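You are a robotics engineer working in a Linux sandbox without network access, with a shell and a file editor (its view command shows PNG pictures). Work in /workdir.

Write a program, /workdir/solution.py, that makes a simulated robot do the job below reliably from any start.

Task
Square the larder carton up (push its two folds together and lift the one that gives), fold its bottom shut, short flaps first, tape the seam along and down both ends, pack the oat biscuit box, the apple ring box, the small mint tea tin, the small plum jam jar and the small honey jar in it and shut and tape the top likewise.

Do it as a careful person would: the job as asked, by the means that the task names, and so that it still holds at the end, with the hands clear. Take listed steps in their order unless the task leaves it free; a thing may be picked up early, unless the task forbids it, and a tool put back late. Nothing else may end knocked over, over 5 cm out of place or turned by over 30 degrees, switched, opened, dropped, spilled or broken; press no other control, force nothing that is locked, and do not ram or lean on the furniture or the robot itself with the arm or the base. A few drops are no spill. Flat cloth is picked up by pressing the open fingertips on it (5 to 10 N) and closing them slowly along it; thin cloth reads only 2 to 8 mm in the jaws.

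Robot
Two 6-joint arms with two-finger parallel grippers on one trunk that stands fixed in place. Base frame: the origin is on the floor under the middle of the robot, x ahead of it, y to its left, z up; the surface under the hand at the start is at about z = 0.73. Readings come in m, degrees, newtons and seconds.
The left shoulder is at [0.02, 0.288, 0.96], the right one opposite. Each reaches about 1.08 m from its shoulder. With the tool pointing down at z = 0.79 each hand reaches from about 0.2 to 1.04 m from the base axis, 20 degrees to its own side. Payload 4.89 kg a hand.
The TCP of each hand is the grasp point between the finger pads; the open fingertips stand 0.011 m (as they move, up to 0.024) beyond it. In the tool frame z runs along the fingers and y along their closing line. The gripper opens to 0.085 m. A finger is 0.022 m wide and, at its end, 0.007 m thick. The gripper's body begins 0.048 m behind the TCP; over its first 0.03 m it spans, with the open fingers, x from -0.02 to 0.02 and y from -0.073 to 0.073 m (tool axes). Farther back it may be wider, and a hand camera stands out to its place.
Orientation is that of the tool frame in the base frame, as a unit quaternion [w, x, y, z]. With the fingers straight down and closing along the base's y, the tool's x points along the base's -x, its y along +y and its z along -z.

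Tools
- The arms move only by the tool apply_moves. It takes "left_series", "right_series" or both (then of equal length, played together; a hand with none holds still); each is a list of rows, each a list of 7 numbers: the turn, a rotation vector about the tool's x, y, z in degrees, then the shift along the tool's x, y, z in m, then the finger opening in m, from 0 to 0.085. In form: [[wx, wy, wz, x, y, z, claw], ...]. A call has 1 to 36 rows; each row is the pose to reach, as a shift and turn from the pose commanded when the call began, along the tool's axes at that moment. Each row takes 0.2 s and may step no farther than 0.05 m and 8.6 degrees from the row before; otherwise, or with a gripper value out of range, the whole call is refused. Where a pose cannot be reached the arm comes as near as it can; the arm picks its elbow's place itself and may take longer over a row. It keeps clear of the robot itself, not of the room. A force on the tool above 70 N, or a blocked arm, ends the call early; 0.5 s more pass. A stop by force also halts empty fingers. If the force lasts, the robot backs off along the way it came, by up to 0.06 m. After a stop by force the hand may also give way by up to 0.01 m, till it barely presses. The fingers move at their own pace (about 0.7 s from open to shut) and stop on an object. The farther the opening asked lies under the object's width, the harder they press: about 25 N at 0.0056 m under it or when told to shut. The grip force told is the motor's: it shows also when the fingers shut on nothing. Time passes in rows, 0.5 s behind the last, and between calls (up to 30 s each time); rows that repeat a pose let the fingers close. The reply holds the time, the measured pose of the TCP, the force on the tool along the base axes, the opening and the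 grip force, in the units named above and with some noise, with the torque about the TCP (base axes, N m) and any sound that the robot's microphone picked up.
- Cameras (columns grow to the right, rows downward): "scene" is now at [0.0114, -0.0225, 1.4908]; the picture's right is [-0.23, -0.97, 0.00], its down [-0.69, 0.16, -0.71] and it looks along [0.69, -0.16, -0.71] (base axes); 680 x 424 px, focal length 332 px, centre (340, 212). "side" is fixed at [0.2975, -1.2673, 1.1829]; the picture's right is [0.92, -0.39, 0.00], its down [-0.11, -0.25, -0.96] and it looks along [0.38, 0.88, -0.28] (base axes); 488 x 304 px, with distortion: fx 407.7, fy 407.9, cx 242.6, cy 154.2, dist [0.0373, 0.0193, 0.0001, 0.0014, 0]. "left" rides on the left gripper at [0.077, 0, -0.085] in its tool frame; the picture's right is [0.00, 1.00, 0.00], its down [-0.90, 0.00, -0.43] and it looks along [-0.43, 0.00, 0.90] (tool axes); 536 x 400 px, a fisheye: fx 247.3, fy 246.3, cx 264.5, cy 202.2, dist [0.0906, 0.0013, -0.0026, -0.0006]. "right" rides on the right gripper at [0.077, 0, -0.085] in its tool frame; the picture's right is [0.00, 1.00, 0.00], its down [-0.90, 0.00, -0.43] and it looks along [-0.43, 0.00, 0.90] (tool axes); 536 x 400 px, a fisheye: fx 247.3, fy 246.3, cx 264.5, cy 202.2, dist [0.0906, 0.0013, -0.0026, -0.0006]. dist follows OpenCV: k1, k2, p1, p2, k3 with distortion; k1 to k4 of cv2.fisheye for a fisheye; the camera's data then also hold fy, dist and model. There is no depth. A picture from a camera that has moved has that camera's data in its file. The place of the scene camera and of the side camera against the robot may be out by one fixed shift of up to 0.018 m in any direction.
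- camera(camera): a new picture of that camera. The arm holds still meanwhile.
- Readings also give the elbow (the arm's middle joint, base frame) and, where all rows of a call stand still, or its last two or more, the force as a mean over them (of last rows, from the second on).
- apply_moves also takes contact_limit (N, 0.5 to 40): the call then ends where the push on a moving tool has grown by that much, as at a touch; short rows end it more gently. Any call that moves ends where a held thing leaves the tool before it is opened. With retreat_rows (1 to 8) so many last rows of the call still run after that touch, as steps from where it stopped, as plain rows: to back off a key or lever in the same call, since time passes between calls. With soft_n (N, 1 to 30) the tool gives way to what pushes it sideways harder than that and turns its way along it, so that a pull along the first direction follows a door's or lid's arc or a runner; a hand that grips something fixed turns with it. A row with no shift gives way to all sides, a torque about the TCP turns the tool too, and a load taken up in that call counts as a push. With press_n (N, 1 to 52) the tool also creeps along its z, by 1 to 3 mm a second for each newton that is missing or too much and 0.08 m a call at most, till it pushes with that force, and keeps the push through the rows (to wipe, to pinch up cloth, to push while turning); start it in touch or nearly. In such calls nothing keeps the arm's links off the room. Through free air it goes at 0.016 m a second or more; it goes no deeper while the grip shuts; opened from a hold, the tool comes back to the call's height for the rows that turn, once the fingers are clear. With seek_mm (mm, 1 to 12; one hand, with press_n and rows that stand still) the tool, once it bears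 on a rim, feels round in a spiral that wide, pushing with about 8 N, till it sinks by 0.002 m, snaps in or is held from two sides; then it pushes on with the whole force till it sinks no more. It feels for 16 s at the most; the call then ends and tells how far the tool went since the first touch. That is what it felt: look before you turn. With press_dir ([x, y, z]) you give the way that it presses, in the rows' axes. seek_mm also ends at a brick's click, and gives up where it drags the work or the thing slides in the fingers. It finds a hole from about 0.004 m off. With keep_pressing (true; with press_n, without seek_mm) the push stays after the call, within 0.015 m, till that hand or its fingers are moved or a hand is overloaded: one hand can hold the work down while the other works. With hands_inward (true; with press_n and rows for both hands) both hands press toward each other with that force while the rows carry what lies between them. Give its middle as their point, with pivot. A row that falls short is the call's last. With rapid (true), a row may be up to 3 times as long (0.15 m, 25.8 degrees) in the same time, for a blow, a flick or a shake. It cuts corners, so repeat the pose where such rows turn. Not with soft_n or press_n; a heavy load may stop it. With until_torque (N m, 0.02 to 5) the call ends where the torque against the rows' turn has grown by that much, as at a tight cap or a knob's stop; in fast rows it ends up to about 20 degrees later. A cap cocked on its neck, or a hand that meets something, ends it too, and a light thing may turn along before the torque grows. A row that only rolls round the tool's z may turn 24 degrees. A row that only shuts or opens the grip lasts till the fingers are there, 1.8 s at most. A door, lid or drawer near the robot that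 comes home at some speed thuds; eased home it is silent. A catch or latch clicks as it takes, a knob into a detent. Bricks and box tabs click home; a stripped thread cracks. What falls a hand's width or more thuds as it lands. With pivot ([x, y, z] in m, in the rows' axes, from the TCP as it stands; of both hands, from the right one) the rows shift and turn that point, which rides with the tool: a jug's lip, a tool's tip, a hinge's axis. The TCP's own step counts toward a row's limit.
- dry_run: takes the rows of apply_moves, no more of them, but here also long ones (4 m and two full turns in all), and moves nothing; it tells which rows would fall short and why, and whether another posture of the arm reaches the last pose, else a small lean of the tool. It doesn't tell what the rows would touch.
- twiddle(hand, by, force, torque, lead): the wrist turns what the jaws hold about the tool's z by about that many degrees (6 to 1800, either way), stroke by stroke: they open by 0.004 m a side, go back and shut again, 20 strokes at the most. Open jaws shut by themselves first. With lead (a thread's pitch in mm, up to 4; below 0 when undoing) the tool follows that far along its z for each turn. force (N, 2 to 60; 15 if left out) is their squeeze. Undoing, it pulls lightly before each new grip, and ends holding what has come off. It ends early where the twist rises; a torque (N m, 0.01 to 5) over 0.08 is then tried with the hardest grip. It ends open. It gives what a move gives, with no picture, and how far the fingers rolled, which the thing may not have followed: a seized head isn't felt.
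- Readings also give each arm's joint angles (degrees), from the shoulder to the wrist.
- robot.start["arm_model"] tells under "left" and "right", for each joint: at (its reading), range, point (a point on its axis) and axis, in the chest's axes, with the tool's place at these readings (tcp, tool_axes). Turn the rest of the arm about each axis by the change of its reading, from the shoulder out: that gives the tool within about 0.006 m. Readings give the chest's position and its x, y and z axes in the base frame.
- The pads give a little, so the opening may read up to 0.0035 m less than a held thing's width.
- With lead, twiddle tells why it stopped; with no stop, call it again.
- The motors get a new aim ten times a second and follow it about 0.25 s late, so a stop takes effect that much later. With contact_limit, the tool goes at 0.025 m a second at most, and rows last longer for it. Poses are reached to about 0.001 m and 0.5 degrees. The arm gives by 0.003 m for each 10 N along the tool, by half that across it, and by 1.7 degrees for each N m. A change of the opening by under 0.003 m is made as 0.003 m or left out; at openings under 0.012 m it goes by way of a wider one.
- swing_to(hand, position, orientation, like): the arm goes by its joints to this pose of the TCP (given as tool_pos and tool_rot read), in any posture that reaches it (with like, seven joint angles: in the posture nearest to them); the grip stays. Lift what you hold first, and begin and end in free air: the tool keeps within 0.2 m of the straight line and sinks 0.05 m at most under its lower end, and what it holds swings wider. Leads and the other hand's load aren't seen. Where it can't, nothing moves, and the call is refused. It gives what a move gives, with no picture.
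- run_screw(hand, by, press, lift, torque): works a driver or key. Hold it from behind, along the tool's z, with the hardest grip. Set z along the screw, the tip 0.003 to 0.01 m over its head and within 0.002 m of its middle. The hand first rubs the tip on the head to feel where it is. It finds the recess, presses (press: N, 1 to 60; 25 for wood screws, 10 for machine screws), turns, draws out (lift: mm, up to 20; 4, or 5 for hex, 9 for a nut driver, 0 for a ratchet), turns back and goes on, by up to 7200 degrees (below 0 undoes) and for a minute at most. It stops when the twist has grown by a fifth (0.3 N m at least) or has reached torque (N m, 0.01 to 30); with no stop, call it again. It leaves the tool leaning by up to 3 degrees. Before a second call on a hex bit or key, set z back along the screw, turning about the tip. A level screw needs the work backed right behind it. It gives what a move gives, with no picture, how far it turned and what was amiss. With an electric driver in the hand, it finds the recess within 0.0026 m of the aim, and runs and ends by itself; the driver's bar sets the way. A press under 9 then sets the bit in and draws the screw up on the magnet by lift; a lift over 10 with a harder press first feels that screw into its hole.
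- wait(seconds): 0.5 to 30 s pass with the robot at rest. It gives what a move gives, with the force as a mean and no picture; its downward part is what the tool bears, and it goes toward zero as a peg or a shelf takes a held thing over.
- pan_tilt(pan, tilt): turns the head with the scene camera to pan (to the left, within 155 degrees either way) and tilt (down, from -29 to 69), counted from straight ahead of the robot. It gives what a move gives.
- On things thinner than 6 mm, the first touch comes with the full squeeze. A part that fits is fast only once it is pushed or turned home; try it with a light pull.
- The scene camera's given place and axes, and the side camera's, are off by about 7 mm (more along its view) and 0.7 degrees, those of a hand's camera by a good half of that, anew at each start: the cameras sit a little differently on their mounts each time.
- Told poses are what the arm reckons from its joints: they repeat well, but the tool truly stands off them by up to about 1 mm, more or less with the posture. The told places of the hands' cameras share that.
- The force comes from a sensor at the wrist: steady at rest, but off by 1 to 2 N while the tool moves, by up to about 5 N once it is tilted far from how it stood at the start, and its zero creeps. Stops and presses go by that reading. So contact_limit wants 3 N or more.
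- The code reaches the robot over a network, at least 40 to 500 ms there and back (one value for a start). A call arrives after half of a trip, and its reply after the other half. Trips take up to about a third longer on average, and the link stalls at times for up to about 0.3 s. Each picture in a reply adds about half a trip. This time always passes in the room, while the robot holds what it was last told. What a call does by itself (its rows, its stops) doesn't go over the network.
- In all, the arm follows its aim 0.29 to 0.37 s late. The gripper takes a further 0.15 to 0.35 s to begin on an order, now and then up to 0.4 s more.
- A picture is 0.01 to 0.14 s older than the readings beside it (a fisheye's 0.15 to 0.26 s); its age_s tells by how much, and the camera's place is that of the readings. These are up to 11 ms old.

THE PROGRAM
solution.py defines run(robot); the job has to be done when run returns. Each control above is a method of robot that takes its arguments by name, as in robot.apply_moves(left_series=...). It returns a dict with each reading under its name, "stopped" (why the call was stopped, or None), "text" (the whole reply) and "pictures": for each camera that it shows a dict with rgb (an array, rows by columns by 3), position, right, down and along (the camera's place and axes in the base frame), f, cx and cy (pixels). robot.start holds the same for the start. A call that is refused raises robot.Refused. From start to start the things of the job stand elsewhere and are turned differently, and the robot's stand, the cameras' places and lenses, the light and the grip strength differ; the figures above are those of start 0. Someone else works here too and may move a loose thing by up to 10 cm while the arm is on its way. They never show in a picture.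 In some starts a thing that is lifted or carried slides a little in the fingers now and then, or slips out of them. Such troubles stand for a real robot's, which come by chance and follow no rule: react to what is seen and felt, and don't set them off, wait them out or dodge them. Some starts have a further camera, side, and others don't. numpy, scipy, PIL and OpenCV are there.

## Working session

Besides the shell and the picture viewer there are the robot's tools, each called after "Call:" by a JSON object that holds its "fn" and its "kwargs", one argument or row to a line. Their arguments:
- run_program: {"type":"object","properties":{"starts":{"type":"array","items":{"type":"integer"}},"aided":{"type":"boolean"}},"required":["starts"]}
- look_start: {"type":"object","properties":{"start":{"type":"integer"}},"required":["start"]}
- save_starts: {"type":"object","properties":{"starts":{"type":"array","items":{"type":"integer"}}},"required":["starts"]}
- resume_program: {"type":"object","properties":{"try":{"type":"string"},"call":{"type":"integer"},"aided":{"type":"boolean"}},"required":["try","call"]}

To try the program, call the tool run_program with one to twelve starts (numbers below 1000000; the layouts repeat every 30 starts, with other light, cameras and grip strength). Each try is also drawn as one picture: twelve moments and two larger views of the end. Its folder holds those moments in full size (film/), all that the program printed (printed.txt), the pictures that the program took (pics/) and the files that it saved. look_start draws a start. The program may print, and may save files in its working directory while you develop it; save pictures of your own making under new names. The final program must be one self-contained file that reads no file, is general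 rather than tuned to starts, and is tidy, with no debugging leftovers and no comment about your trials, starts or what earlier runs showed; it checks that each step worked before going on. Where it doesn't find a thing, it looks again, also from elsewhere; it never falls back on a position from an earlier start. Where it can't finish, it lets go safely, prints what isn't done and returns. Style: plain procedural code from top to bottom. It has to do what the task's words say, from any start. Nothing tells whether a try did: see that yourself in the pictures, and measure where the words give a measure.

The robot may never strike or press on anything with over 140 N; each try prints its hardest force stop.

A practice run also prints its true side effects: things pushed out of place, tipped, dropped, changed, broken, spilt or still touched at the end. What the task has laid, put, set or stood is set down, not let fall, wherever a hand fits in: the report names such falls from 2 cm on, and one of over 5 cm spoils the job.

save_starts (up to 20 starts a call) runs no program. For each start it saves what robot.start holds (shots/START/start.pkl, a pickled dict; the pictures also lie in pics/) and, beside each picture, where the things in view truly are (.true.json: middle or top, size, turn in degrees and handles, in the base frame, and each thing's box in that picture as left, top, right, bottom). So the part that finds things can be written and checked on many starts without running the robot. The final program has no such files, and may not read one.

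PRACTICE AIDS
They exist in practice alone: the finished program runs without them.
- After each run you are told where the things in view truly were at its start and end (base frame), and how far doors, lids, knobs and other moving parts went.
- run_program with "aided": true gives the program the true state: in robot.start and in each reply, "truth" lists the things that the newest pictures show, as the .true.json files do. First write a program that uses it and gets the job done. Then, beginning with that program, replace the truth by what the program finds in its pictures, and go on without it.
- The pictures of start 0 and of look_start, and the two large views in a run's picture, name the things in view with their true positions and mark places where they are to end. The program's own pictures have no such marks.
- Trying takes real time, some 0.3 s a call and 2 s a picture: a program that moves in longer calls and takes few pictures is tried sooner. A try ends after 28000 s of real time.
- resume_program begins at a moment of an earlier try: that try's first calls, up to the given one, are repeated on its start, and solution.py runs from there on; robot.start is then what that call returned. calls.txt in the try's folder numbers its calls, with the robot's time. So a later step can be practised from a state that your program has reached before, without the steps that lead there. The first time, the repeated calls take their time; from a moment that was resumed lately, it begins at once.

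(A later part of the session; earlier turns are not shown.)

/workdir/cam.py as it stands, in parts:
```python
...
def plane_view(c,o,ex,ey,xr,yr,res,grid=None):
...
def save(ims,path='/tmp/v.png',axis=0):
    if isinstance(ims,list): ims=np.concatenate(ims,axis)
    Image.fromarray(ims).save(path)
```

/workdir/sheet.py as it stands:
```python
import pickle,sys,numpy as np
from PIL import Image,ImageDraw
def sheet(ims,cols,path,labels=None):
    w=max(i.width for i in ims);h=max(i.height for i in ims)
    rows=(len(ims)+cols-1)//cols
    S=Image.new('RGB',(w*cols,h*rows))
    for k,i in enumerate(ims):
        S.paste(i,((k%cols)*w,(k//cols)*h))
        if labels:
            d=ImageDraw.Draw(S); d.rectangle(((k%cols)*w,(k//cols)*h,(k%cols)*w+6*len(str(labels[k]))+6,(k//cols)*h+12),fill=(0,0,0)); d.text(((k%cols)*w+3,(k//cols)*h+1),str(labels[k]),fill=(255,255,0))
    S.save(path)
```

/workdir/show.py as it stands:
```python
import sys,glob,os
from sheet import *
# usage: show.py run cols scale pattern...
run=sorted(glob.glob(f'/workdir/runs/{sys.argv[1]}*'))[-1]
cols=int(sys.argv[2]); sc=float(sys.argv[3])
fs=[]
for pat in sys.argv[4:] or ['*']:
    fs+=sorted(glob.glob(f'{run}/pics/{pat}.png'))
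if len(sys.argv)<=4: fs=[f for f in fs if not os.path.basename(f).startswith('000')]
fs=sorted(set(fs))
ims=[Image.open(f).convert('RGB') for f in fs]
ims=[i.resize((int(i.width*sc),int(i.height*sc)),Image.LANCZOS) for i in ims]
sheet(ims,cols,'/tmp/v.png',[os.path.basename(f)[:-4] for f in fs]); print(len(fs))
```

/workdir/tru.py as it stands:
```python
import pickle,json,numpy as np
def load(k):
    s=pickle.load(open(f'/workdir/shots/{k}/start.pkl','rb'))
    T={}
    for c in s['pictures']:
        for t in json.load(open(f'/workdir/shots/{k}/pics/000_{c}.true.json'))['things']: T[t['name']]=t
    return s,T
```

Call:
{"fn": "resume_program", "kwargs": {
  "try": "012_start41",
  "call": 18,
  "aided": true
}}

```text
start 41: the program ran to its end; ended at 100 s after 30 calls; force stops 0; side effects: lp gun is still touched; picture: runs/015_start41/film.png
truly, at the start (base frame, m): oat biscuit box middle [0.791, -0.007, 0.761], turned -116.0 degrees; larder carton inside top [0.742, -0.254, 0.808], turned -96.0 degrees; apple ring box middle [0.882, -0.027, 0.765], turned -116.0 degrees; small mint tea tin middle [0.837, 0.086, 0.774], turned -116.0 degrees; small plum jam jar middle [0.751, 0.114, 0.771], turned -116.0 degrees; small honey jar middle [0.708, 0.028, 0.771], turned -116.0 degrees; larder carton back bottom flap middle [0.682, -0.398, 0.741], turned to 0.0 degrees (shut 90.0, open 0.0); larder carton front bottom flap middle [0.698, -0.249, 0.732], turned to 0.0 degrees (shut 90.0, open 0.0); larder carton left bottom flap middle [0.706, -0.215, 0.738], turned to 0.0 degrees (shut 90.0, open 0.0); larder carton right bottom flap middle [0.682, -0.434, 0.734], turned to -0.0 degrees (shut 90.0, open 0.0); larder carton back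 wall middle [0.77, -0.408, 0.741], turned to 178.0 degrees (shut 90.0, open 0.0); larder carton left wall middle [0.791, -0.224, 0.738], turned to 2.0 degrees (shut 90.0, open 0.0); larder carton right wall middle [0.766, -0.443, 0.734], turned to 2.0 degrees (shut 90.0, open 0.0); larder goods board middle [0.81, 0.031, 0.735], turned -116.0 degrees; larder carton back top flap middle [0.859, -0.418, 0.741], turned to 0.0 degrees (shut 90.0, open 0.0); larder carton front top flap middle [0.875, -0.269, 0.732], turned to 0.0 degrees (shut 90.0, open 0.0)
truly, at the end (base frame, m): oat biscuit box middle [0.791, -0.007, 0.761], turned -116.0 degrees; larder carton inside top [0.742, -0.254, 0.808], turned -96.0 degrees; apple ring box middle [0.882, -0.027, 0.765], turned -116.0 degrees; small mint tea tin middle [0.837, 0.086, 0.774], turned -116.0 degrees; small plum jam jar middle [0.751, 0.114, 0.771], turned -116.0 degrees; small honey jar middle [0.708, 0.028, 0.771], turned -116.0 degrees; blue tape gun middle [0.737, -0.479, 1.052], turned -94.0 degrees; larder carton back wall middle [0.77, -0.408, 0.741], turned to 178.0 degrees (shut 90.0, open 0.0); larder carton right wall middle [0.766, -0.443, 0.734], turned to 2.0 degrees (shut 90.0, open 0.0); larder carton back bottom flap middle [0.682, -0.398, 0.741], turned to 0.0 degrees (shut 90.0, open 0.0); larder carton right bottom flap middle [0.682, -0.434, 0.734], turned to 0.0 degrees (shut 90.0, open 0.0); larder carton back top flap middle [0.859, -0.418, 0.741], turned to 0.0 degrees (shut 90.0, open 0.0); larder carton right top flap middle [0.851, -0.452, 0.734], turned to 0.0 degrees (shut 90.0, open 0.0); larder carton front bottom flap middle [0.698, -0.249, 0.732], turned to 0.0 degrees (shut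 90.0, open 0.0); larder carton left wall middle [0.791, -0.224, 0.738], turned to 2.0 degrees (shut 90.0, open 0.0); larder carton front top flap middle [0.875, -0.269, 0.732], turned to 0.0 degrees (shut 90.0, open 0.0)
truly, parts that move: larder carton back bottom flap turns from 90 (shut) to 0 (open) degrees: 0 at the start, 0 to 0 on the way, 0 at the end; larder carton front bottom flap turns from 90 (shut) to 0 (open) degrees: 0 at the start, 0 to 0 on the way, 0 at the end; larder carton left bottom flap turns from 90 (shut) to 0 (open) degrees: 0 at the start, 0 to 0 on the way, 0 at the end; larder carton right bottom flap turns from 90 (shut) to 0 (open) degrees: -0 at the start, -0 to -0 on the way, 0 at the end; larder carton back wall turns from 90 (shut) to 0 (open) degrees: 178 at the start, 178 to 178 on the way, 178 at the end; larder carton left wall turns from 90 (shut) to 0 (open) degrees: 2 at the start, 2 to 2 on the way, 2 at the end; larder carton right wall turns from 90 (shut) to 0 (open) degrees: 2 at the start, 2 to 2 on the way, 2 at the end; larder carton back top flap turns from 90 (shut) to 0 (open) degrees: 0 at the start, 0 to 0 on the way, 0 at the end
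--- 0 0.01 [0. 1. 0.] [1.4, -1.0, -3.8] [0.14, 0.15, 0.12] 0.022
press [0.1, -2.4, 9.1] [0.33, 0.09, 0.18] 0.022
run [1.6, -3.5, 9.0] [0.18, -0.12, 0.15] 0.022
run [0.9, -3.4, 11.0] [0.18, -0.1, 0.12] 0.022
run [0.7, -4.0, 12.8] [0.21, -0.12, 0.17] 0.022
lift [1.2, -1.1, -4.4] [0.16, 0.09, 0.15] 0.022
gun in hand: theta 42.0 grip [-53.  -16.9  -3.1] dy -17.5
--- -10 0.013 [0. 1. 0.] [1.0, -1.6, -3.4] [0.14, 0.13, 0.23] 0.022
press [0.8, -4.1, 12.9] [0.83, 0.11, 0.23] 0.022
run [1.4, -4.0, 13.0] [0.84, -0.09, 0.18] 0.022
run [1.0, -4.6, 14.7] [0.94, -0.06, 0.24] 0.022
run [1.1, -4.6, 16.1] [1.01, -0.08, 0.19] 0.022
lift [1.3, -1.5, -4.1] [0.13, 0.08, 0.23] 0.022
gun in hand: theta 41.4 grip [-53.1 -15.9  -2.5] dy -15.4
--- 20 0.01 [-0.9945  0.1045 -0.    ] [1.5, -2.1, -2.0] [-0.04, 0.41, 0.26] 0.022
press [1.5, -0.3, 11.6] [0.04, 0.11, 0.41] 0.022
run [3.2, -2.1, 9.2] [0.13, -0.37, 0.33] 0.022
run [3.7, -1.7, 9.5] [0.15, -0.36, 0.37] 0.022
run [3.6, -1.6, 10.1] [0.1, -0.42, 0.33] 0.022
lift [1.9, -2.6, -2.7] [0.11, 0.44, 0.31] 0.022
gun in hand: theta 39.8 grip [-52.2 -17.   -1.5] dy -16.8
away [0.6, -0.9, -4.7] [0.25, -0.04, 0.09] 0.022
```

```bash
cd /workdir && python show.py 015 4 0.98 '*side' '*scene'
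```

```text
5
```

View /tmp/v.png

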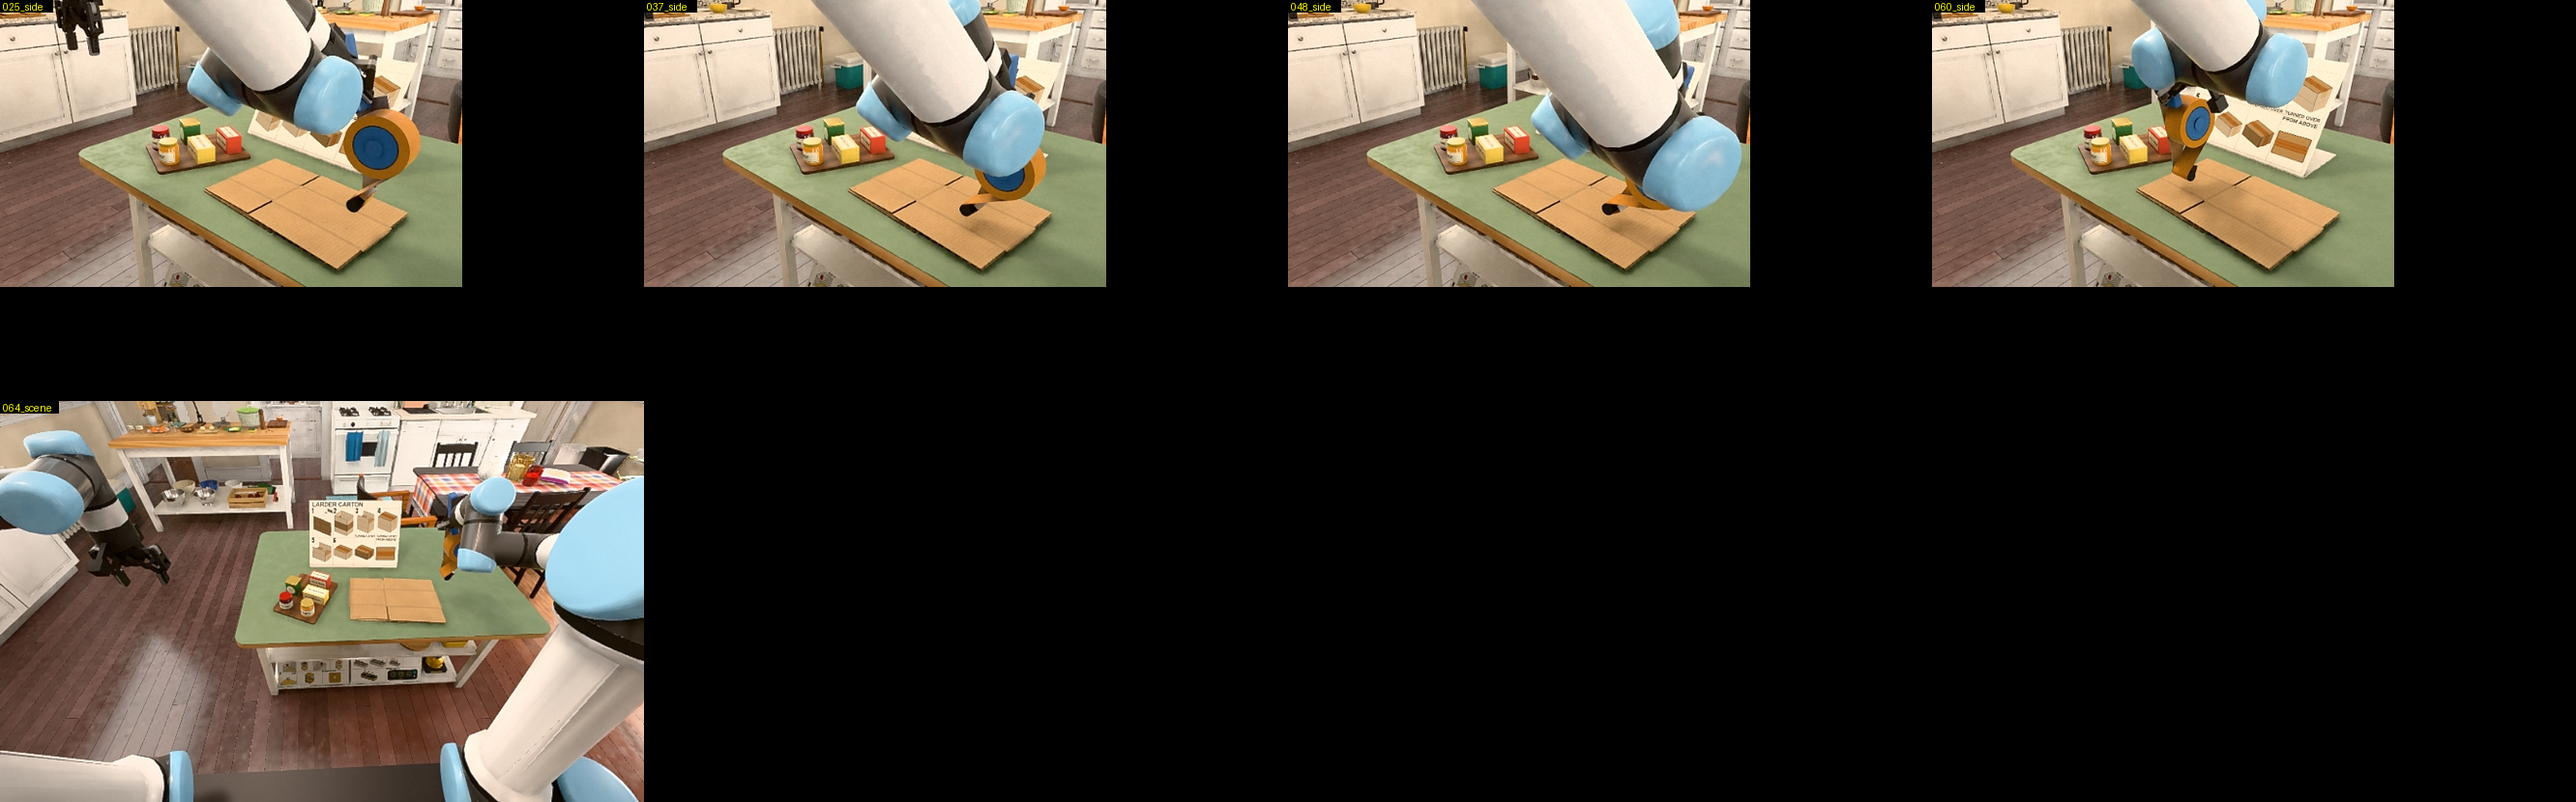

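```bash
cd /workdir
ls runs/007_start6 runs/008_start6; cat runs/007_start6/solution.py 2>/dev/null | head -70; echo; cut -c1-210 runs/007_start6/printed.txt | head -60
```

```text
runs/007_start6:
calls.txt
film
film.png
pics
printed.txt
solution.py

runs/008_start6:
calls.txt
film
film.png
pics
printed.txt
solution.py
import sys, os
sys.path.insert(0, '/workdir')
from lib import *

def run(robot):
    init(robot)
    O = A([0.740, -0.135, 0.73]); C = rot(UP, -90); ex, ey = C[:, 0], C[:, 1]
    W = lambda x, y, z: O + C @ A([x, y, z])
    RL = rot(ey, -10) @ down(0); RR = rot(ey, 20) @ down(0)
    print(RL[:, 2], RR[:, 2])
    play([{'left': (W(-0.135, 0, 0.1), RL, 0.0), 'right': (W(0.29, 0, 0.1), RR, 0.0)}])
    play([{'left': (W(-0.135, 0, 0.032), RL, 0.0), 'right': (W(0.29, 0, 0.032), RR, 0.0)}], step=0.02)
    for h, up in (('left', 0.0005), ('right', 0.0045)):
        go(h, S[h][0] - UP * 0.02, contact_limit=4, step=0.002); report('table', h)
        go(h, S[h][0] + UP * up, hold=2); report('up', h)
    go('left', S['left'][0] + ex * 0.012, step=0.004); report('l in', 'left')
    go('right', S['right'][0] - ex * 0.04, step=0.002, contact_limit=6); report('r in')
    for i in range(6):
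        go('right', S['right'][0] - ex * 0.006, step=0.002, hold=2); report('r in')
        parts()
    for i in range(3):
        go('right', S['right'][0] + UP * 0.006, step=0.002, hold=2); report('r up')
        parts()

[ 3.85576410e-17 -1.73648178e-01 -9.84807753e-01] [-7.59437276e-17  3.42020143e-01 -9.39692621e-01]
stopped: stopped in row 6 (left hand): the force on the tool changed by as much as was asked; the commanded pose now lies on the row's line, as far along as the tool got
[table] t=6.6 l p=[0.7394, 0.0002, 0.7542] err=[0.0, 0.0, 0.0] F=[0.9, 0.5, 1.0] T=[-0.09, 0.11, 0.03] w=0.0 g=34.1 q=[19, 54, 71, 128, 81, 19]
[up] t=8.0 l p=[0.7394, 0.0002, 0.7542] err=[0.0, 0.0, -0.5] F=[0.7, 0.5, 0.4] T=[-0.07, 0.12, 0.03] w=0.0 g=34.1 q=[19, 54, 71, 128, 81, 19]
stopped: stopped in row 7 (right hand): the force on the tool changed by as much as was asked; the commanded pose now lies on the row's line, as far along as the tool got
[table] t=10.1 r p=[0.7401, -0.4253, 0.7532] err=[0.0, 0.0, 0.0] F=[0.5, -0.5, 1.1] T=[0.05, 0.05, 0.02] w=0.0 g=32.6 q=[-19, 44, 91, 128, 71, -20]
[up] t=11.6 r p=[0.7399, -0.4254, 0.7569] err=[-0.2, -0.1, -0.8] F=[0.6, -0.4, 0.6] T=[0.03, 0.1, 0.03] w=0.0 g=32.1 q=[-19, 43, 91, 127, 71, -20]
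[l in] t=13.0 l p=[0.7397, -0.0121, 0.7543] err=[0.3, -0.3, -0.4] F=[0.5, 0.5, 0.4] T=[-0.04, 0.09, 0.01] w=0.0 g=34.2 q=[20, 55, 69, 127, 81, 20]
stopped: stopped in row 16 (right hand): the force on the tool changed by as much as was asked; the commanded pose now lies on the row's line, as far along as the tool got
[r in] t=16.8 l p=[0.7399, -0.0091, 0.7548] err=[0.5, 2.7, 0.1] F=[0.6, 1.7, 0.4] T=[0.03, 0.07, 0.0] w=0.0 g=34.2 q=[20, 55, 69, 127, 81, 20]
[r in] t=16.8 r p=[0.7405, -0.4008, 0.7579] err=[0.0, 0.0, 0.0] F=[-0.4, -0.9, 0.5] T=[-0.02, -0.08, -0.03] w=0.0 g=32.4 q=[-17, 43, 91, 128, 71, -18]
[r in] t=18.7 l p=[0.7404, -0.0072, 0.755] err=[1.0, 4.6, 0.3] F=[0.4, 7.3, 1.6] T=[0.14, 0.1, -0.02] w=0.0 g=34.3 q=[20, 54, 70, 127, 81, 20]
[r in] t=18.7 r p=[0.74, -0.3977, 0.7583] err=[-0.5, -2.9, 0.4] F=[0.0, -8.6, -0.3] T=[-0.07, -0.01, 0.0] w=0.0 g=32.2 q=[-16, 43, 91, 129, 71, -17]
<> btf=0.0 bw=178.0 fbf=0.0 ftf=0.0 lbf=0.0 ltf=0.0 lw=2.0 rbf=-0.0 ([0.74, -0.126, 0.732], -90.0, 0)
[r in] t=20.8 l p=[0.7409, -0.0047, 0.7553] err=[1.5, 7.1, 0.6] F=[0.3, 13.6, 2.2] T=[0.21, 0.1, -0.02] w=0.0 g=34.1 q=[20, 54, 70, 127, 81, 20]
[r in] t=20.8 r p=[0.7405, -0.3942, 0.7583] err=[0.0, -5.4, 0.4] F=[-1.0, -15.7, 1.4] T=[-0.17, -0.13, -0.05] w=0.0 g=32.2 q=[-16, 43, 91, 129, 71, -17]
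<> btf=0.0 bw=178.0 fbf=0.0 ftf=0.0 lbf=0.0 ltf=0.0 lw=2.0 rbf=-0.0 ([0.741, -0.123, 0.732], -90.0, 0)
[r in] t=22.9 l p=[0.7415, -0.0023, 0.7552] err=[2.1, 9.5, 0.5] F=[-0.1, 19.4, 3.4] T=[0.39, 0.06, 0.0] w=0.0 g=33.7 q=[20, 54, 70, 127, 82, 20]
[r in] t=22.9 r p=[0.7406, -0.3908, 0.7586] err=[0.1, -8.0, 0.7] F=[0.3, -21.1, 0.5] T=[-0.4, 0.02, -0.01] w=0.0 g=32.9 q=[-16, 43, 92, 129, 72, -16]
<> bbf=0.0 btf=0.0 bw=177.9 fbf=0.0 ftf=0.0 lbf=0.0 ltf=0.0 lw=2.1 rbf=-0.0 ([0.741, -0.12, 0.732], -90.0, 0)
[r in] t=25.1 l p=[0.7417, -0.0002, 0.7556] err=[2.3, 11.6, 0.9] F=[0.1, 25.2, 4.0] T=[0.45, 0.05, -0.01] w=0.0 g=33.8 q=[20, 54, 70, 127, 82, 20]
[r in] t=25.1 r p=[0.7407, -0.3875, 0.7593] err=[0.2, -10.7, 1.4] F=[0.9, -27.0, 1.2] T=[-0.55, 0.14, 0.07] w=0.0 g=32.5 q=[-15, 43, 92, 130, 72, -16]
<> bbf=0.0 btf=0.0 bw=177.8 fbf=0.0 ftf=0.0 lbf=0.0 ltf=0.0 lw=2.2 rbf=-0.0 ([0.741, -0.117, 0.732], -90.0, 0)
[r in] t=27.2 l p=[0.7422, 0.0018, 0.7559] err=[2.8, 13.6, 1.2] F=[0.8, 31.1, 4.8] T=[0.63, 0.14, -0.04] w=0.0 g=33.8 q=[20, 54, 70, 126, 82, 20]
[r in] t=27.2 r p=[0.7406, -0.3839, 0.7598] err=[0.1, -13.1, 1.9] F=[0.6, -34.3, 1.0] T=[-0.58, 0.11, 0.04] w=0.0 g=32.7 q=[-15, 43, 92, 130, 72, -15]
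<> bbf=0.0 btf=0.0 bw=177.5 fbf=0.0 ftf=0.0 lbf=0.0 ltf=0.0 lw=2.4 rbf=-0.0 ([0.742, -0.114, 0.732], -90.0, 0)
[r in] t=29.3 l p=[0.7423, 0.0043, 0.756] err=[2.9, 16.1, 1.3] F=[0.1, 38.1, 5.6] T=[0.75, 0.08, -0.04] w=0.0 g=34.0 q=[19, 54, 70, 126, 82, 20]
[r in] t=29.3 r p=[0.7412, -0.3807, 0.7604] err=[0.7, -15.9, 2.5] F=[0.3, -41.4, 1.8] T=[-0.78, 0.1, 0.03] w=0.0 g=31.7 q=[-14, 43, 92, 130, 73, -15]
<> bbf=0.0 btf=0.0 bw=177.5 fbf=0.0 ftf=0.0 lbf=0.0 ltf=0.0 lw=2.5 rbf=-0.0 ([0.742, -0.112, 0.732], -90.0, 0)
[r up] t=31.4 l p=[0.7423, 0.0045, 0.7561] err=[2.9, 16.3, 1.4] F=[0.1, 38.7, 5.6] T=[0.73, 0.08, -0.03] w=0.0 g=33.5 q=[19, 54, 70, 126, 82, 20]
[r up] t=31.4 r p=[0.7413, -0.3803, 0.7667] err=[0.8, -15.5, 2.8] F=[0.8, -39.2, 2.3] T=[-0.72, 0.13, 0.02] w=0.0 g=32.4 q=[-14, 42, 92, 129, 73, -15]
<> bbf=0.0 btf=0.0 bw=175.0 fbf=0.0 ftf=0.0 lbf=0.0 ltf=0.0 lw=5.0 rbf=-0.0 ([0.742, -0.111, 0.732], -90.0, 0)
[r up] t=33.5 l p=[0.7423, 0.0046, 0.7561] err=[2.9, 16.4, 1.4] F=[-0.1, 38.8, 5.5] T=[0.73, 0.05, -0.04] w=0.0 g=33.6 q=[19, 54, 70, 126, 83, 20]
[r up] t=33.5 r p=[0.7414, -0.3795, 0.773] err=[0.9, -14.7, 3.1] F=[0.2, -38.5, 3.3] T=[-0.65, 0.08, -0.03] w=0.0 g=32.3 q=[-14, 42, 91, 129, 72, -15]
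<> bbf=0.0 btf=0.0 bw=172.6 fbf=0.0 ftf=0.0 lbf=0.0 ltf=0.0 lw=7.4 rbf=-0.0 ([0.742, -0.111, 0.732], -90.0, 0)
[r up] t=35.7 l p=[0.7424, 0.0046, 0.7561] err=[3.0, 16.4, 1.4] F=[0.2, 38.8, 5.2] T=[0.71, 0.07, -0.03] w=0.0 g=34.0 q=[19, 54, 70, 126, 83, 20]
[r up] t=35.7 r p=[0.7412, -0.3786, 0.7801] err=[0.7, -13.8, 4.2] F=[0.1, -35.7, 4.4] T=[-0.59, 0.03, -0.07] w=0.0 g=32.3 q=[-14, 41, 91, 128, 72, -15]
<> bbf=0.0 btf=0.0 bw=169.9 fbf=0.0 ftf=0.0 lbf=0.0 ltf=0.0 lw=10.1 rbf=-0.0 ([0.742, -0.111, 0.732], -90.0, 0)
```

```bash
cd /workdir && cat runs/008_start6/solution.py runs/009_start6/solution.py; grep -v '^stopped' runs/008_start6/printed.txt | sed 's/T=.*//; s/bbf.*lw/lw/' | cut -c1-150 | head -40; python show.py 009 3 1.0 '*side'
```

```text
import sys, os
sys.path.insert(0, '/workdir')
from lib import *

def run(robot):
    init(robot)
    C = rot(UP, -90); ex, ey = C[:, 0], C[:, 1]
    RL = rot(ey, -10) @ down(0); RR = rot(ey, 20) @ down(0)
    S['left'][0] -= A([3.0, 16.4, 1.4]) / 1000; S['right'][0] -= A([0.7, -13.8, 4.2]) / 1000
    S['left'][1], S['right'][1] = RL, RR; S['left'][2] = S['right'][2] = 0
    eL = lambda R: 0.0235 * R[:, 2] - 0.007 * R[:, 1]
    eR = lambda R: 0.0235 * R[:, 2] + 0.007 * R[:, 1]
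    L0 = S['left'][0] + eL(RL); R0 = S['right'][0] + eR(RR)
    arc = lambda a: 0.15 * (np.cos(np.radians(a)) * ex + np.sin(np.radians(a)) * UP)
    H = R0 - arc(11.5)
    def state(a):
        slack = np.interp(a, [11, 25], [0, 0.023])
        d = unit(arc(a) + 0.22 * ex)
        Rl = rot(ey, -np.interp(a, [30, 80], [10, 45])) @ down(0)
        Rr = rot(ey, np.interp(a, [10, 70], [20, -10])) @ down(0)
        lift = 0.014 * (np.sin(np.radians(np.interp(a, [30, 80], [10, 45]))) - np.sin(np.radians(10)))
        return {'left': (L0 + UP * lift - eL(Rl), Rl, 0), 'right': (H + arc(a) + slack * ex - UP * np.interp(a, [25, 70], [0, 0.012]) - eR(Rr), Rr, 0)}
    a0 = 11.5
    for a in (18, 25, 40, 55, 70, 85, 100):
        play([state(b) for b in np.linspace(a0, a, 8)[1:]], step=0.005, hold=2); a0 = a
        report(f'a{a}'); parts()
    go('right', S['right'][0] + ex * 0.06, step=0.005, hold=2); report('rel'); parts()
    go('right', S['right'][0] + ex * 0.04 + UP * 0.08, step=0.02, hold=2); report('rel'); parts()
    robot.wait(seconds=20); parts()
import sys, os
sys.path.insert(0, '/workdir')
from lib import *

def run(robot):
    init(robot)
    C = rot(UP, -90); ex, ey = C[:, 0], C[:, 1]
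    RR = rot(ey, -10) @ down(0)
    S['left'][0] -= A([1.5, 10.0, -0.4]) / 1000; S['right'][0] -= A([1.3, -4.4, 17.1]) / 1000
    S['right'][1] = RR; S['left'][2] = S['right'][2] = 0
    arc = lambda a: 0.15 * (np.cos(np.radians(a)) * ex + np.sin(np.radians(a)) * UP)
    H = S['right'][0] - arc(70.5) + UP * 0.009 + ex * 0.004
    cur = [70.5]
    def to(a, dz=0):
        play([{'right': (H + arc(b) + UP * dz, None, 0)} for b in np.linspace(cur[0], a, 12)[1:]], step=0.008, hold=2); cur[0] = a
    to(85); report('85')
    go('left', S['left'][0] - ex * 0.03 + UP * 0.02); go('left', S['left'][0] + A([-0.25, 0.05, 0.15]))
    report('free', 'right'); parts()
    for a, wait in ((120, 0), (120, 25), (150, 0), (150, 25)):
        to(a); report(a, 'right'); parts()
        if wait: robot.wait(seconds=wait)
        for b in (110, 100, 90, 80):
            to(b); report(b, 'right')
        parts()
    to(90)
    to(75)
    go('right', S['right'][0] + UP * 0.03, step=0.002, hold=2); parts()
[a18] t=38.6 l p=[0.7416, -0.0005, 0.7558] err=[2.3, 11.4, 1.3] F=[1.0, 25.8, 4.3] 
[a18] t=38.6 r p=[0.7414, -0.3796, 0.7964] err=[1.0, -9.0, 3.2] F=[-0.1, -21.8, 3.6] 
<> lw=16.3 rbf=-0.0 ([0.742, -0.117, 0.732], -90.0, 0)
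[a25] t=41.6 l p=[0.7411, -0.0048, 0.7559] err=[1.8, 7.1, 1.4] F=[1.1, 14.8, 2.9] 
[a25] t=41.6 r p=[0.7408, -0.3791, 0.8117] err=[0.4, -5.0, 0.7] F=[-0.4, -13.3, 2.5] 
<> lw=22.3 rbf=-0.0 ([0.741, -0.122, 0.732], -90.0, 0)
[a40] t=45.9 l p=[0.7407, -0.001, 0.7551] err=[1.4, 8.3, 0.4] F=[-0.5, 16.3, 0.9] 
[a40] t=45.9 r p=[0.7408, -0.3574, 0.8467] err=[0.4, -7.3, 5.3] F=[-0.5, -17.8, 10.7] 
<> lw=37.4 rbf=-0.0 ([0.741, -0.122, 0.732], -90.0, 0)
[a55] t=50.2 l p=[0.7411, 0.0031, 0.7545] err=[1.8, 8.9, 0.3] F=[0.3, 19.3, -1.7] 
[a55] t=50.2 r p=[0.7413, -0.326, 0.8753] err=[0.9, -7.8, 10.4] F=[-1.3, -20.9, 21.3] 
<> lw=53.0 rbf=-0.0 rw=53.0 ([0.741, -0.122, 0.732], -90.0, 0)
[a70] t=54.5 l p=[0.7408, 0.0071, 0.7526] err=[1.5, 10.0, -0.4] F=[0.0, 20.7, -1.9] 
[a70] t=54.5 r p=[0.7417, -0.2847, 0.8966] err=[1.3, -4.4, 17.1] F=[-2.5, -15.9, 34.6] 
<> lw=70.5 rbf=-0.0 rw=70.5 ([0.741, -0.123, 0.733], -90.0, 1)
[a85] t=58.9 l p=[0.7406, 0.0069, 0.7522] err=[1.3, 8.2, 0.5] F=[0.3, 16.6, -1.2] 
[a85] t=58.9 r p=[0.7417, -0.2428, 0.9059] err=[1.3, -0.7, 17.9] F=[-0.6, -3.8, 35.2] 
<> lw=89.1 rbf=-0.0 rw=89.1 ([0.741, -0.126, 0.735], -90.0, 1)
[a100] t=63.2 l p=[0.7402, 0.0049, 0.7521] err=[0.9, 6.2, 0.4] F=[-0.1, 12.2, -1.2] 
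[a100] t=63.2 r p=[0.7415, -0.204, 0.9015] err=[1.1, -1.0, 15.2] F=[-0.1, -2.3, 29.0] 
<> lw=107.2 rbf=-0.0 ([0.741, -0.132, 0.736], -90.0, 2)
[rel] t=67.1 l p=[0.7397, 0.0004, 0.7524] err=[0.4, 1.7, 0.7] F=[0.4, 0.9, -0.2] 
[rel] t=67.1 r p=[0.7416, -0.2642, 0.9045] err=[1.2, -1.2, 18.2] F=[-0.1, -5.5, 35.8] 
<> lw=81.9 rbf=-0.0 rw=81.9 ([0.74, -0.133, 0.732], -90.0, 0)
[rel] t=69.7 l p=[0.7402, 0.0002, 0.7518] err=[0.9, 1.5, 0.1] F=[0.4, 0.4, 0.3] 
[rel] t=69.7 r p=[0.74, -0.3038, 0.9665] err=[-0.4, -0.8, 0.2] F=[0.4, 0.6, 0.7] 
<> lw=50.5 rw=50.5 ([0.74, -0.132, 0.732], -90.0, 0)
<> lw=50.5 rw=50.5 ([0.74, -0.132, 0.732], -90.0, 0)Traceback (most recent call last):
  File "/workdir/show.py", line 13, in <module>
    sheet(ims,cols,'/tmp/v.png',[os.path.basename(f)[:-4] for f in fs]); print(len(fs))
    ~~~~~^^^^^^^^^^^^^^^^^^^^^^^^^^^^^^^^^^^^^^^^^^^^^^^^^^^^^^^^^^^^^^
  File "/workdir/sheet.py", line 4, in sheet
    w=max(i.width for i in ims);h=max(i.height for i in ims)
ValueError: max() iterable argument is empty
```

View /tmp/v.png

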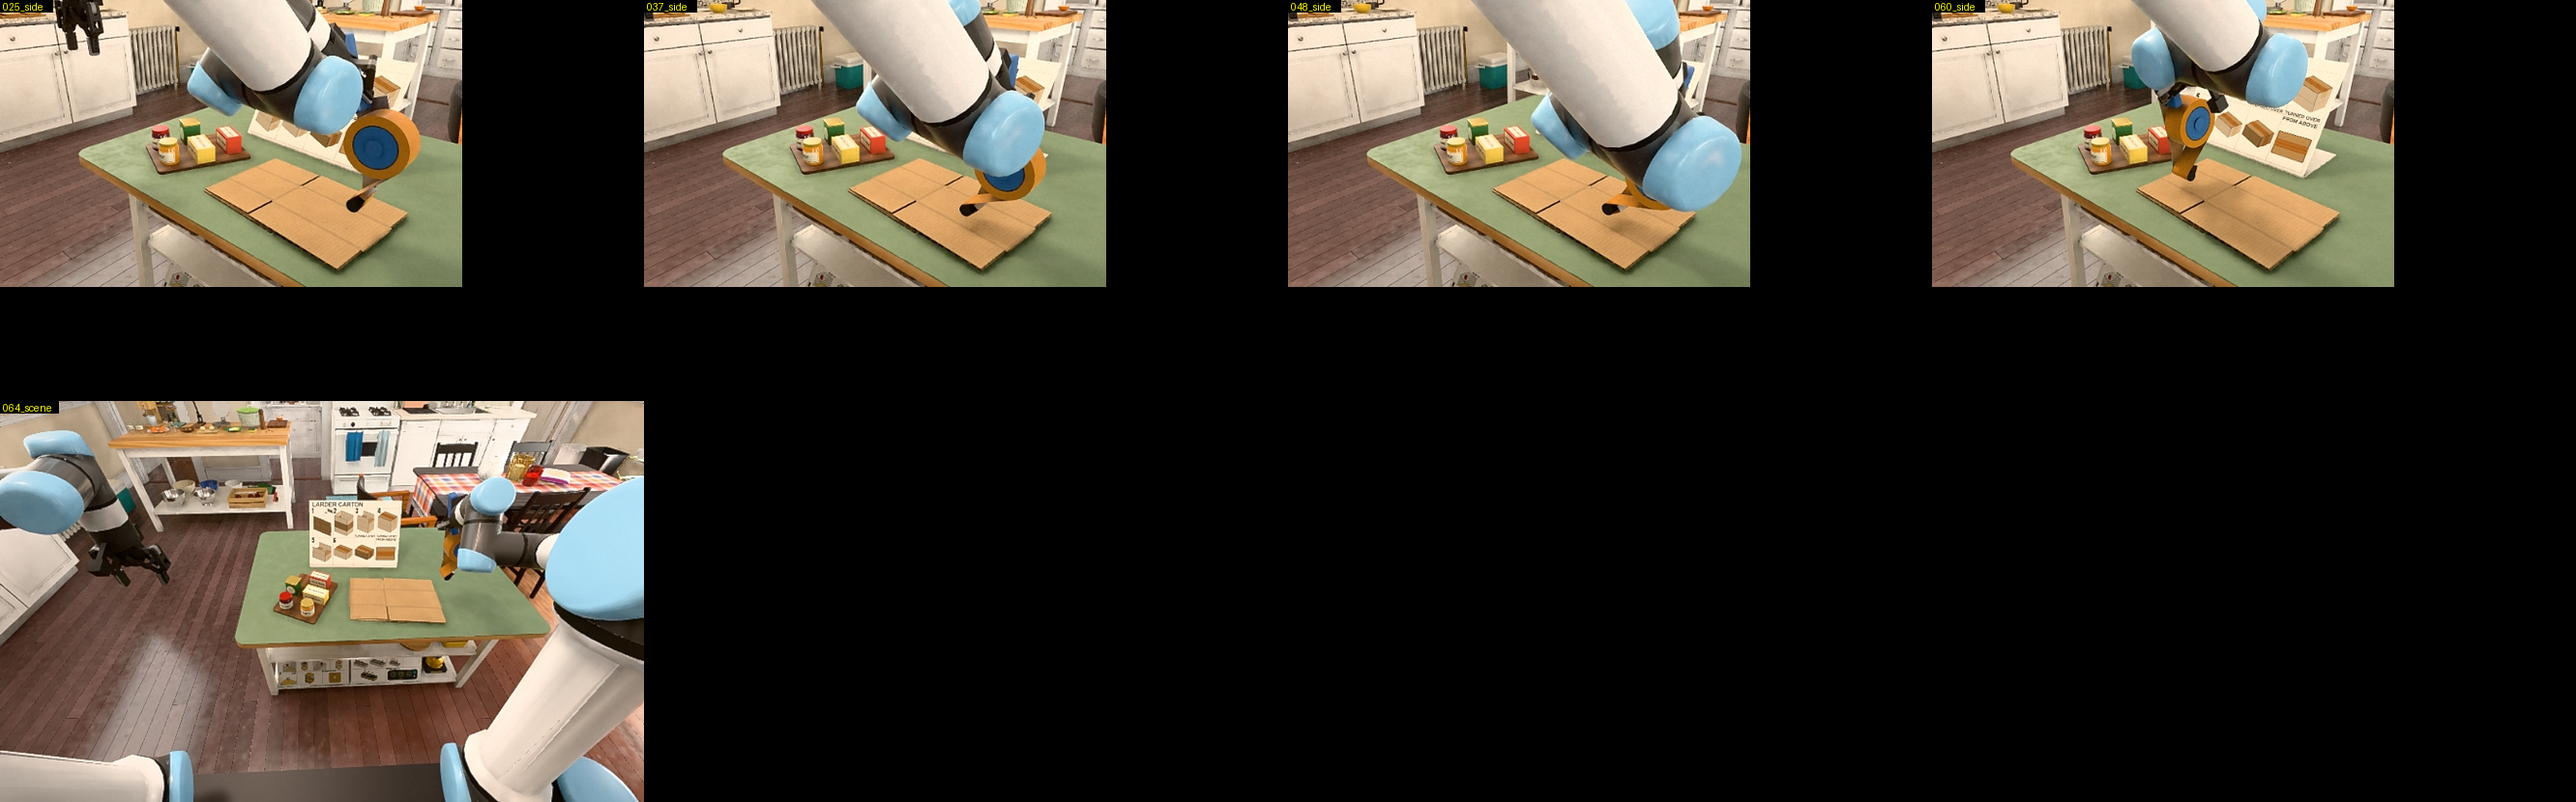

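```bash
cd /workdir && cat runs/010_start6/solution.py | sed -n 5,60p;  grep -v '^stopped' runs/010_start6/printed.txt | sed 's/T=.*//' | cut -c1-130 | head -24; python - <<'E'
from tru import *
for k in range(30):
    s,T=load(k)
    c=T.get('larder carton'); g=T.get('blue tape gun'); b=T.get('larder goods board')
    lf=[t for n,t in T.items() if 'leaflet' in n or 'sheet' in n or 'card' in n]
    print(k,'side' in s['pictures'], c and (c['centre'][:2],c['yaw']), g and (g['centre'][:2],g['yaw']), b and (b['centre'][:2],b['yaw']))
E
```

```text
def run(robot):
    init(robot)
    C = rot(UP, -90); ex, ey = C[:, 0], C[:, 1]
    RR = rot(ey, -10) @ down(0)
    S['left'][0] -= A([1.5, 10.0, -0.4]) / 1000; S['right'][0] -= A([1.3, -4.4, 17.1]) / 1000
    S['right'][1] = RR; S['left'][2] = S['right'][2] = 0
    arc = lambda a: 0.15 * (np.cos(np.radians(a)) * ex + np.sin(np.radians(a)) * UP)
    H = S['right'][0] - arc(70.5) + UP * 0.009 + ex * 0.004
    cur = [70.5]
    def to(a, dz=0):
        play([{'right': (H + arc(b) + UP * dz, None, 0)} for b in np.linspace(cur[0], a, 8)[1:]], step=0.008, hold=2); cur[0] = a
    to(85)
    go('left', S['left'][0] - ex * 0.03 + UP * 0.02); go('left', S['left'][0] + A([-0.25, 0.05, 0.15]))
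    to(127); report(127, 'right'); parts()
    go('right', S['right'][0] + UP * 0.06, step=0.002, hold=2); T = parts()
    a = T['larder carton back wall']['now']; a = 180 - a
    go('right', H + arc(a - 6) + UP * 0.03); cur[0] = a - 6
    go('right', H + arc(a - 6), step=0.004)
    to(84); T = parts()
    O = A(T['larder carton']['centre']) * [1, 1, 0] + [0, 0, 0.73]
    W = lambda x, y, z: O + C @ A([x, y, z])
    RL = frame(ey, -ex)
    tip = lambda x, y: W(x, y, 0.078) - 0.0235 * ey
    swing('left', tip(-0.14, -0.22) + UP * 0.06, RL, like=like(ik('left', tip(-0.14, -0.22), RL)))
    go('left', tip(-0.13, -0.16)); go('left', tip(-0.13, -0.10), step=0.02)
    def at(a):
        a = np.radians(a)
        c = A([-0.1117 + 0.055 * np.sin(a), -0.0465 - 0.055 * np.cos(a)])
        return tip(c[0] - (0.011 if a < np.pi / 2 else -0.011), c[1] - 0.002)
    go('left', at(0), step=0.01, hold=3); report(0, 'left')
    a0 = 0
    for a, back in ((20, 0), (45, 0), (90, 20), (120, 40), (150, 60)):
        play([{'left': (at(b), None, None)} for b in np.linspace(a0, a, 10)[1:]], step=0.008, hold=3); report(a, 'left'); parts()
        play([{'left': (at(b), None, None)} for b in np.linspace(a, back, 14)[1:]], step=0.008, hold=3); report(back, 'left'); parts()
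        a0 = back
[127] t=65.3 r p=[0.7389, -0.1452, 0.8674] err=[-1.5, -1.0, 0.4] F=[0.0, -0.2, 1.0] 
<> bbf=0.0 btf=0.0 bw=47.4 fbf=0.1 lbf=0.0 ltf=0.0 lw=132.6 rbf=-0.0 rtf=-0.0 rw=132.6 ([0.738, -0.13, 0.732], -90.0, 0)
<> bbf=0.0 btf=0.0 bw=102.2 lbf=0.0 ltf=0.0 lw=77.8 rbf=-0.0 rtf=-0.0 rw=77.8 ([0.739, -0.086, 0.732], -90.0, 0)
<> bbf=0.0 btf=0.0 bw=102.2 fbf=0.1 lbf=0.0 lw=77.8 rbf=-0.0 rtf=-0.0 rw=77.8 ([0.739, -0.086, 0.732], -90.0, 0)
[0] t=89.5 l p=[0.612, 0.0364, 0.8073] err=[0.0, -0.3, -0.7] F=[2.3, 0.8, 0.5] 
[20] t=92.8 l p=[0.6154, 0.0176, 0.8075] err=[0.1, -0.3, -0.5] F=[1.6, 0.4, 0.3] 
<> bbf=0.0 btf=0.0 bw=107.4 fbf=0.1 lbf=0.0 lw=72.6 rbf=-0.0 rtf=-0.0 rw=72.6 ([0.739, -0.086, 0.732], -90.0, 0)
[0] t=97.1 l p=[0.6122, 0.0361, 0.8077] err=[0.2, -0.6, -0.3] F=[1.3, 0.4, 0.7] 
<> bbf=0.0 btf=0.0 bw=107.4 fbf=0.1 lbf=0.0 lw=72.6 rbf=-0.0 rtf=-0.0 rw=72.6 ([0.739, -0.086, 0.732], -90.0, 0)
[45] t=100.6 l p=[0.6267, -0.0004, 0.8082] err=[-1.4, 1.8, 0.2] F=[-2.0, 9.8, 3.3] 
<> bbf=0.0 btf=0.0 bw=104.7 fbf=-0.2 lbf=10.7 lw=75.3 rbf=-0.0 rtf=-0.0 rw=75.3 ([0.745, -0.097, 0.732], -91.0, 0)
[0] t=105.0 l p=[0.6119, 0.036, 0.8074] err=[-0.1, -0.7, -0.6] F=[1.3, 0.0, 0.7] 
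<> bbf=0.0 btf=0.0 bw=103.2 fbf=0.0 lbf=1.5 lw=76.8 rbf=-0.0 rtf=-0.0 rw=76.8 ([0.744, -0.097, 0.732], -89.0, 0)
[90] t=110.7 l p=[0.6661, -0.0387, 0.807] err=[-0.9, 1.6, -1.0] F=[-0.3, 7.6, 1.8] 
<> bbf=0.0 btf=0.0 bw=93.3 fbf=-0.0 lbf=51.0 ltf=0.0 lw=86.7 rbf=-0.0 rtf=-0.0 rw=86.7 ([0.764, -0.125, 0.732], -95.0, 0)
[20] t=115.4 l p=[0.615, 0.0173, 0.8071] err=[-0.3, -0.6, -0.9] F=[1.6, 0.1, 1.1] 
<> bbf=0.0 btf=0.0 bw=92.7 fbf=0.0 lbf=24.3 ltf=0.0 lw=87.3 rbf=-0.0 rtf=-0.0 rw=87.3 ([0.766, -0.126, 0.732], -96.0, 0)
[120] t=121.2 l p=[0.6939, -0.0331, 0.8069] err=[-0.6, -0.2, -1.1] F=[0.8, 2.4, 0.7] 
<> bbf=-2.7 btf=0.0 bw=83.7 fbf=0.7 lbf=41.9 lw=96.3 rbf=-0.0 rtf=-0.0 rw=96.3 ([0.78, -0.15, 0.732], -104.0, 0)
[40] t=126.0 l p=[0.6245, 0.0009, 0.8075] err=[-0.4, -0.4, -0.5] F=[1.2, 0.1, 0.4] 
<> bbf=-1.3 btf=0.0 bw=82.9 fbf=0.7 lbf=24.1 ltf=0.0 lw=97.1 rbf=-0.0 rtf=-0.0 rw=97.1 ([0.772, -0.148, 0.732], -98.0, 0)
[150] t=131.8 l p=[0.714, -0.0136, 0.8074] err=[-0.6, -0.8, -0.6] F=[1.4, 0.4, 1.1] 
<> bbf=-1.3 btf=0.0 bw=82.8 fbf=1.1 lbf=24.2 ltf=0.0 lw=97.2 rbf=-0.0 rtf=-0.0 rw=97.2 ([0.79, -0.155, 0.732], -108.0, 0)
[60] t=136.5 l p=[0.6393, -0.0113, 0.808] err=[-0.2, -0.4, 0.0] F=[1.5, 0.5, 1.2] 
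0 True ([0.722, -0.264], -80.0) None None
1 True ([0.833, -0.198], -103.0) None None
2 True ([0.769, -0.195], -85.0) None ([0.829, 0.121], 29.0)
3 True ([0.866, -0.16], -99.0) None ([0.922, 0.164], 124.0)
4 True ([0.662, -0.151], -100.0) None None
5 True ([0.79, -0.235], -90.0) None None
6 True ([0.74, -0.135], -90.0) None None
7 True ([0.863, -0.306], -95.0) None ([0.828, 0.003], 1.0)
8 True ([0.839, -0.177], -109.0) None None
9 True ([0.749, -0.113], -57.0) None ([0.819, 0.193], 94.0)
10 True ([0.841, -0.201], -71.0) None None
11 True ([0.787, -0.259], -96.0) ([0.756, -0.663], -6.0) ([0.81, 0.031], -116.0)
12 True ([0.74, -0.285], -90.0) None ([0.741, -0.02], -105.0)
13 True ([0.758, -0.179], -99.0) None ([0.779, 0.132], -168.0)
14 True None None ([0.9, 0.028], -123.0)
15 True ([0.766, -0.133], -67.0) None ([0.781, 0.177], 32.0)
16 True ([0.79, -0.135], -90.0) None ([0.772, 0.155], -16.0)
17 True ([0.84, -0.185], -90.0) None None
18 True ([0.791, -0.215], -60.0) None ([0.76, 0.089], 69.0)
19 True ([0.715, -0.219], -65.0) ([0.757, -0.596], 1.0) None
20 True ([0.801, -0.269], -68.0) None None
21 True ([0.855, -0.129], -98.0) None ([0.907, 0.277], 31.0)
22 True ([0.82, -0.214], -92.0) None None
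23 True ([0.812, -0.02], -98.0) None ([0.795, 0.272], -1.0)
24 True ([0.79, -0.285], -90.0) None None
25 True ([0.709, -0.201], -85.0) None ([0.82, 0.097], -14.0)
26 True ([0.858, -0.316], -89.0) None None
27 True ([0.775, -0.19], -81.0) None None
28 True ([0.706, -0.169], -30.0) None ([0.55, 0.095], -53.0)
29 True ([0.844, -0.191], -109.0) None ([0.821, 0.132], -132.0)
```

View /workdir/runs/010_start6/film.png

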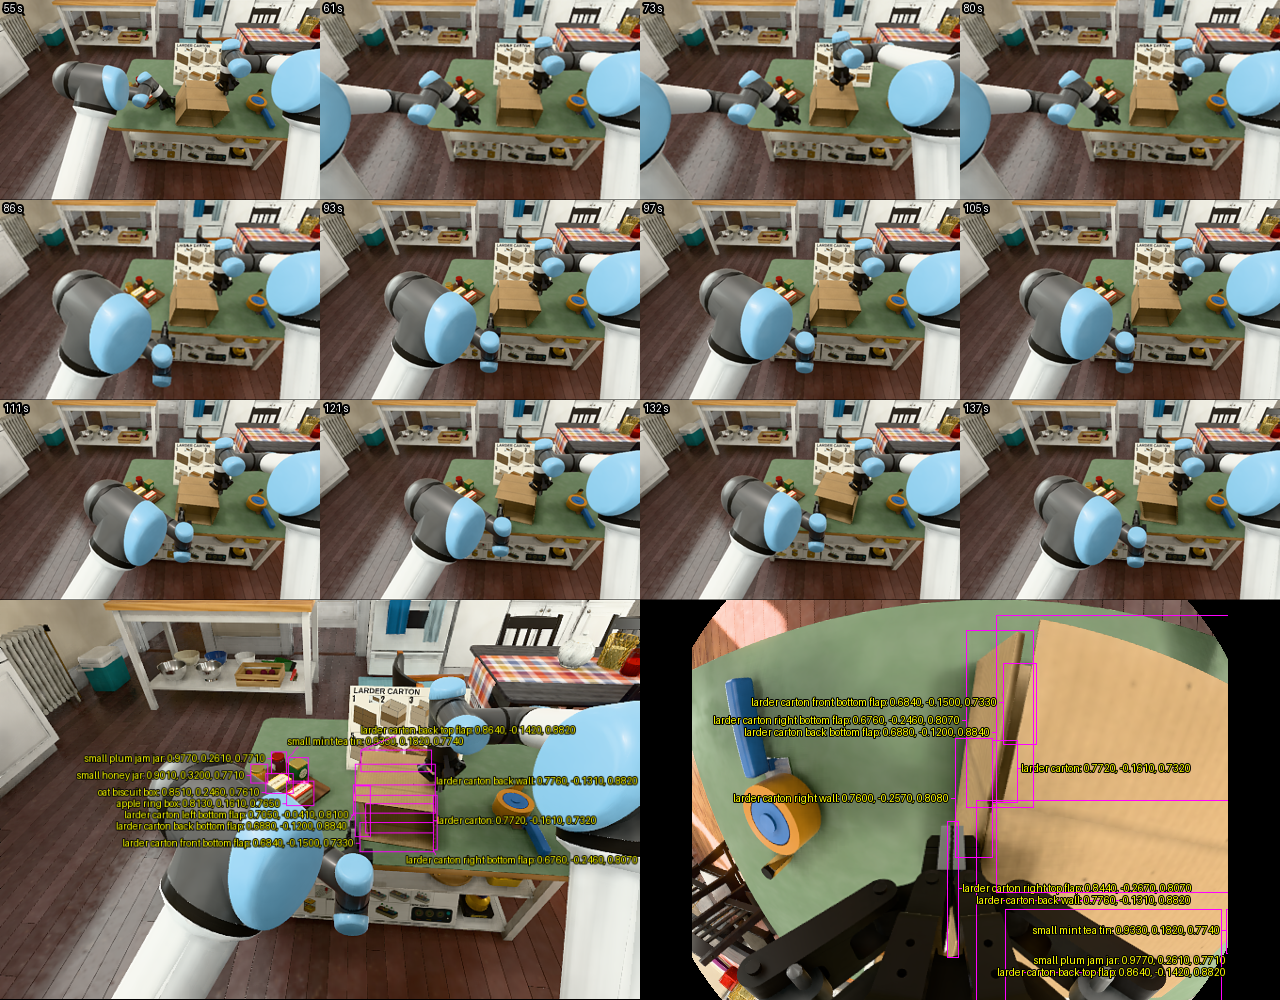

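```bash
cd /workdir && python - <<'E'
from tru import *; from cam import *
ims=[]
for k in (0,1,3,4,7,9,12,15,18,21,23,24,26,28,29):
    s,T=load(k); c=s['pictures']['scene']; c={k2:(np.array(v) if isinstance(v,list) else v) for k2,v in c.items()}
    im=plane_view(c,[0,0,0.73],[0,-1,0],[1,0,0],(-0.55,0.95),(0.4,1.4),0.004,grid=0.1).copy()
    cv2.putText(im,str(k),(30,40),0,0.8,(255,0,0),2); ims.append(im)
save([np.concatenate(ims[i:i+5],1) for i in (0,5,10)])
E
```

```text
(no output)
```

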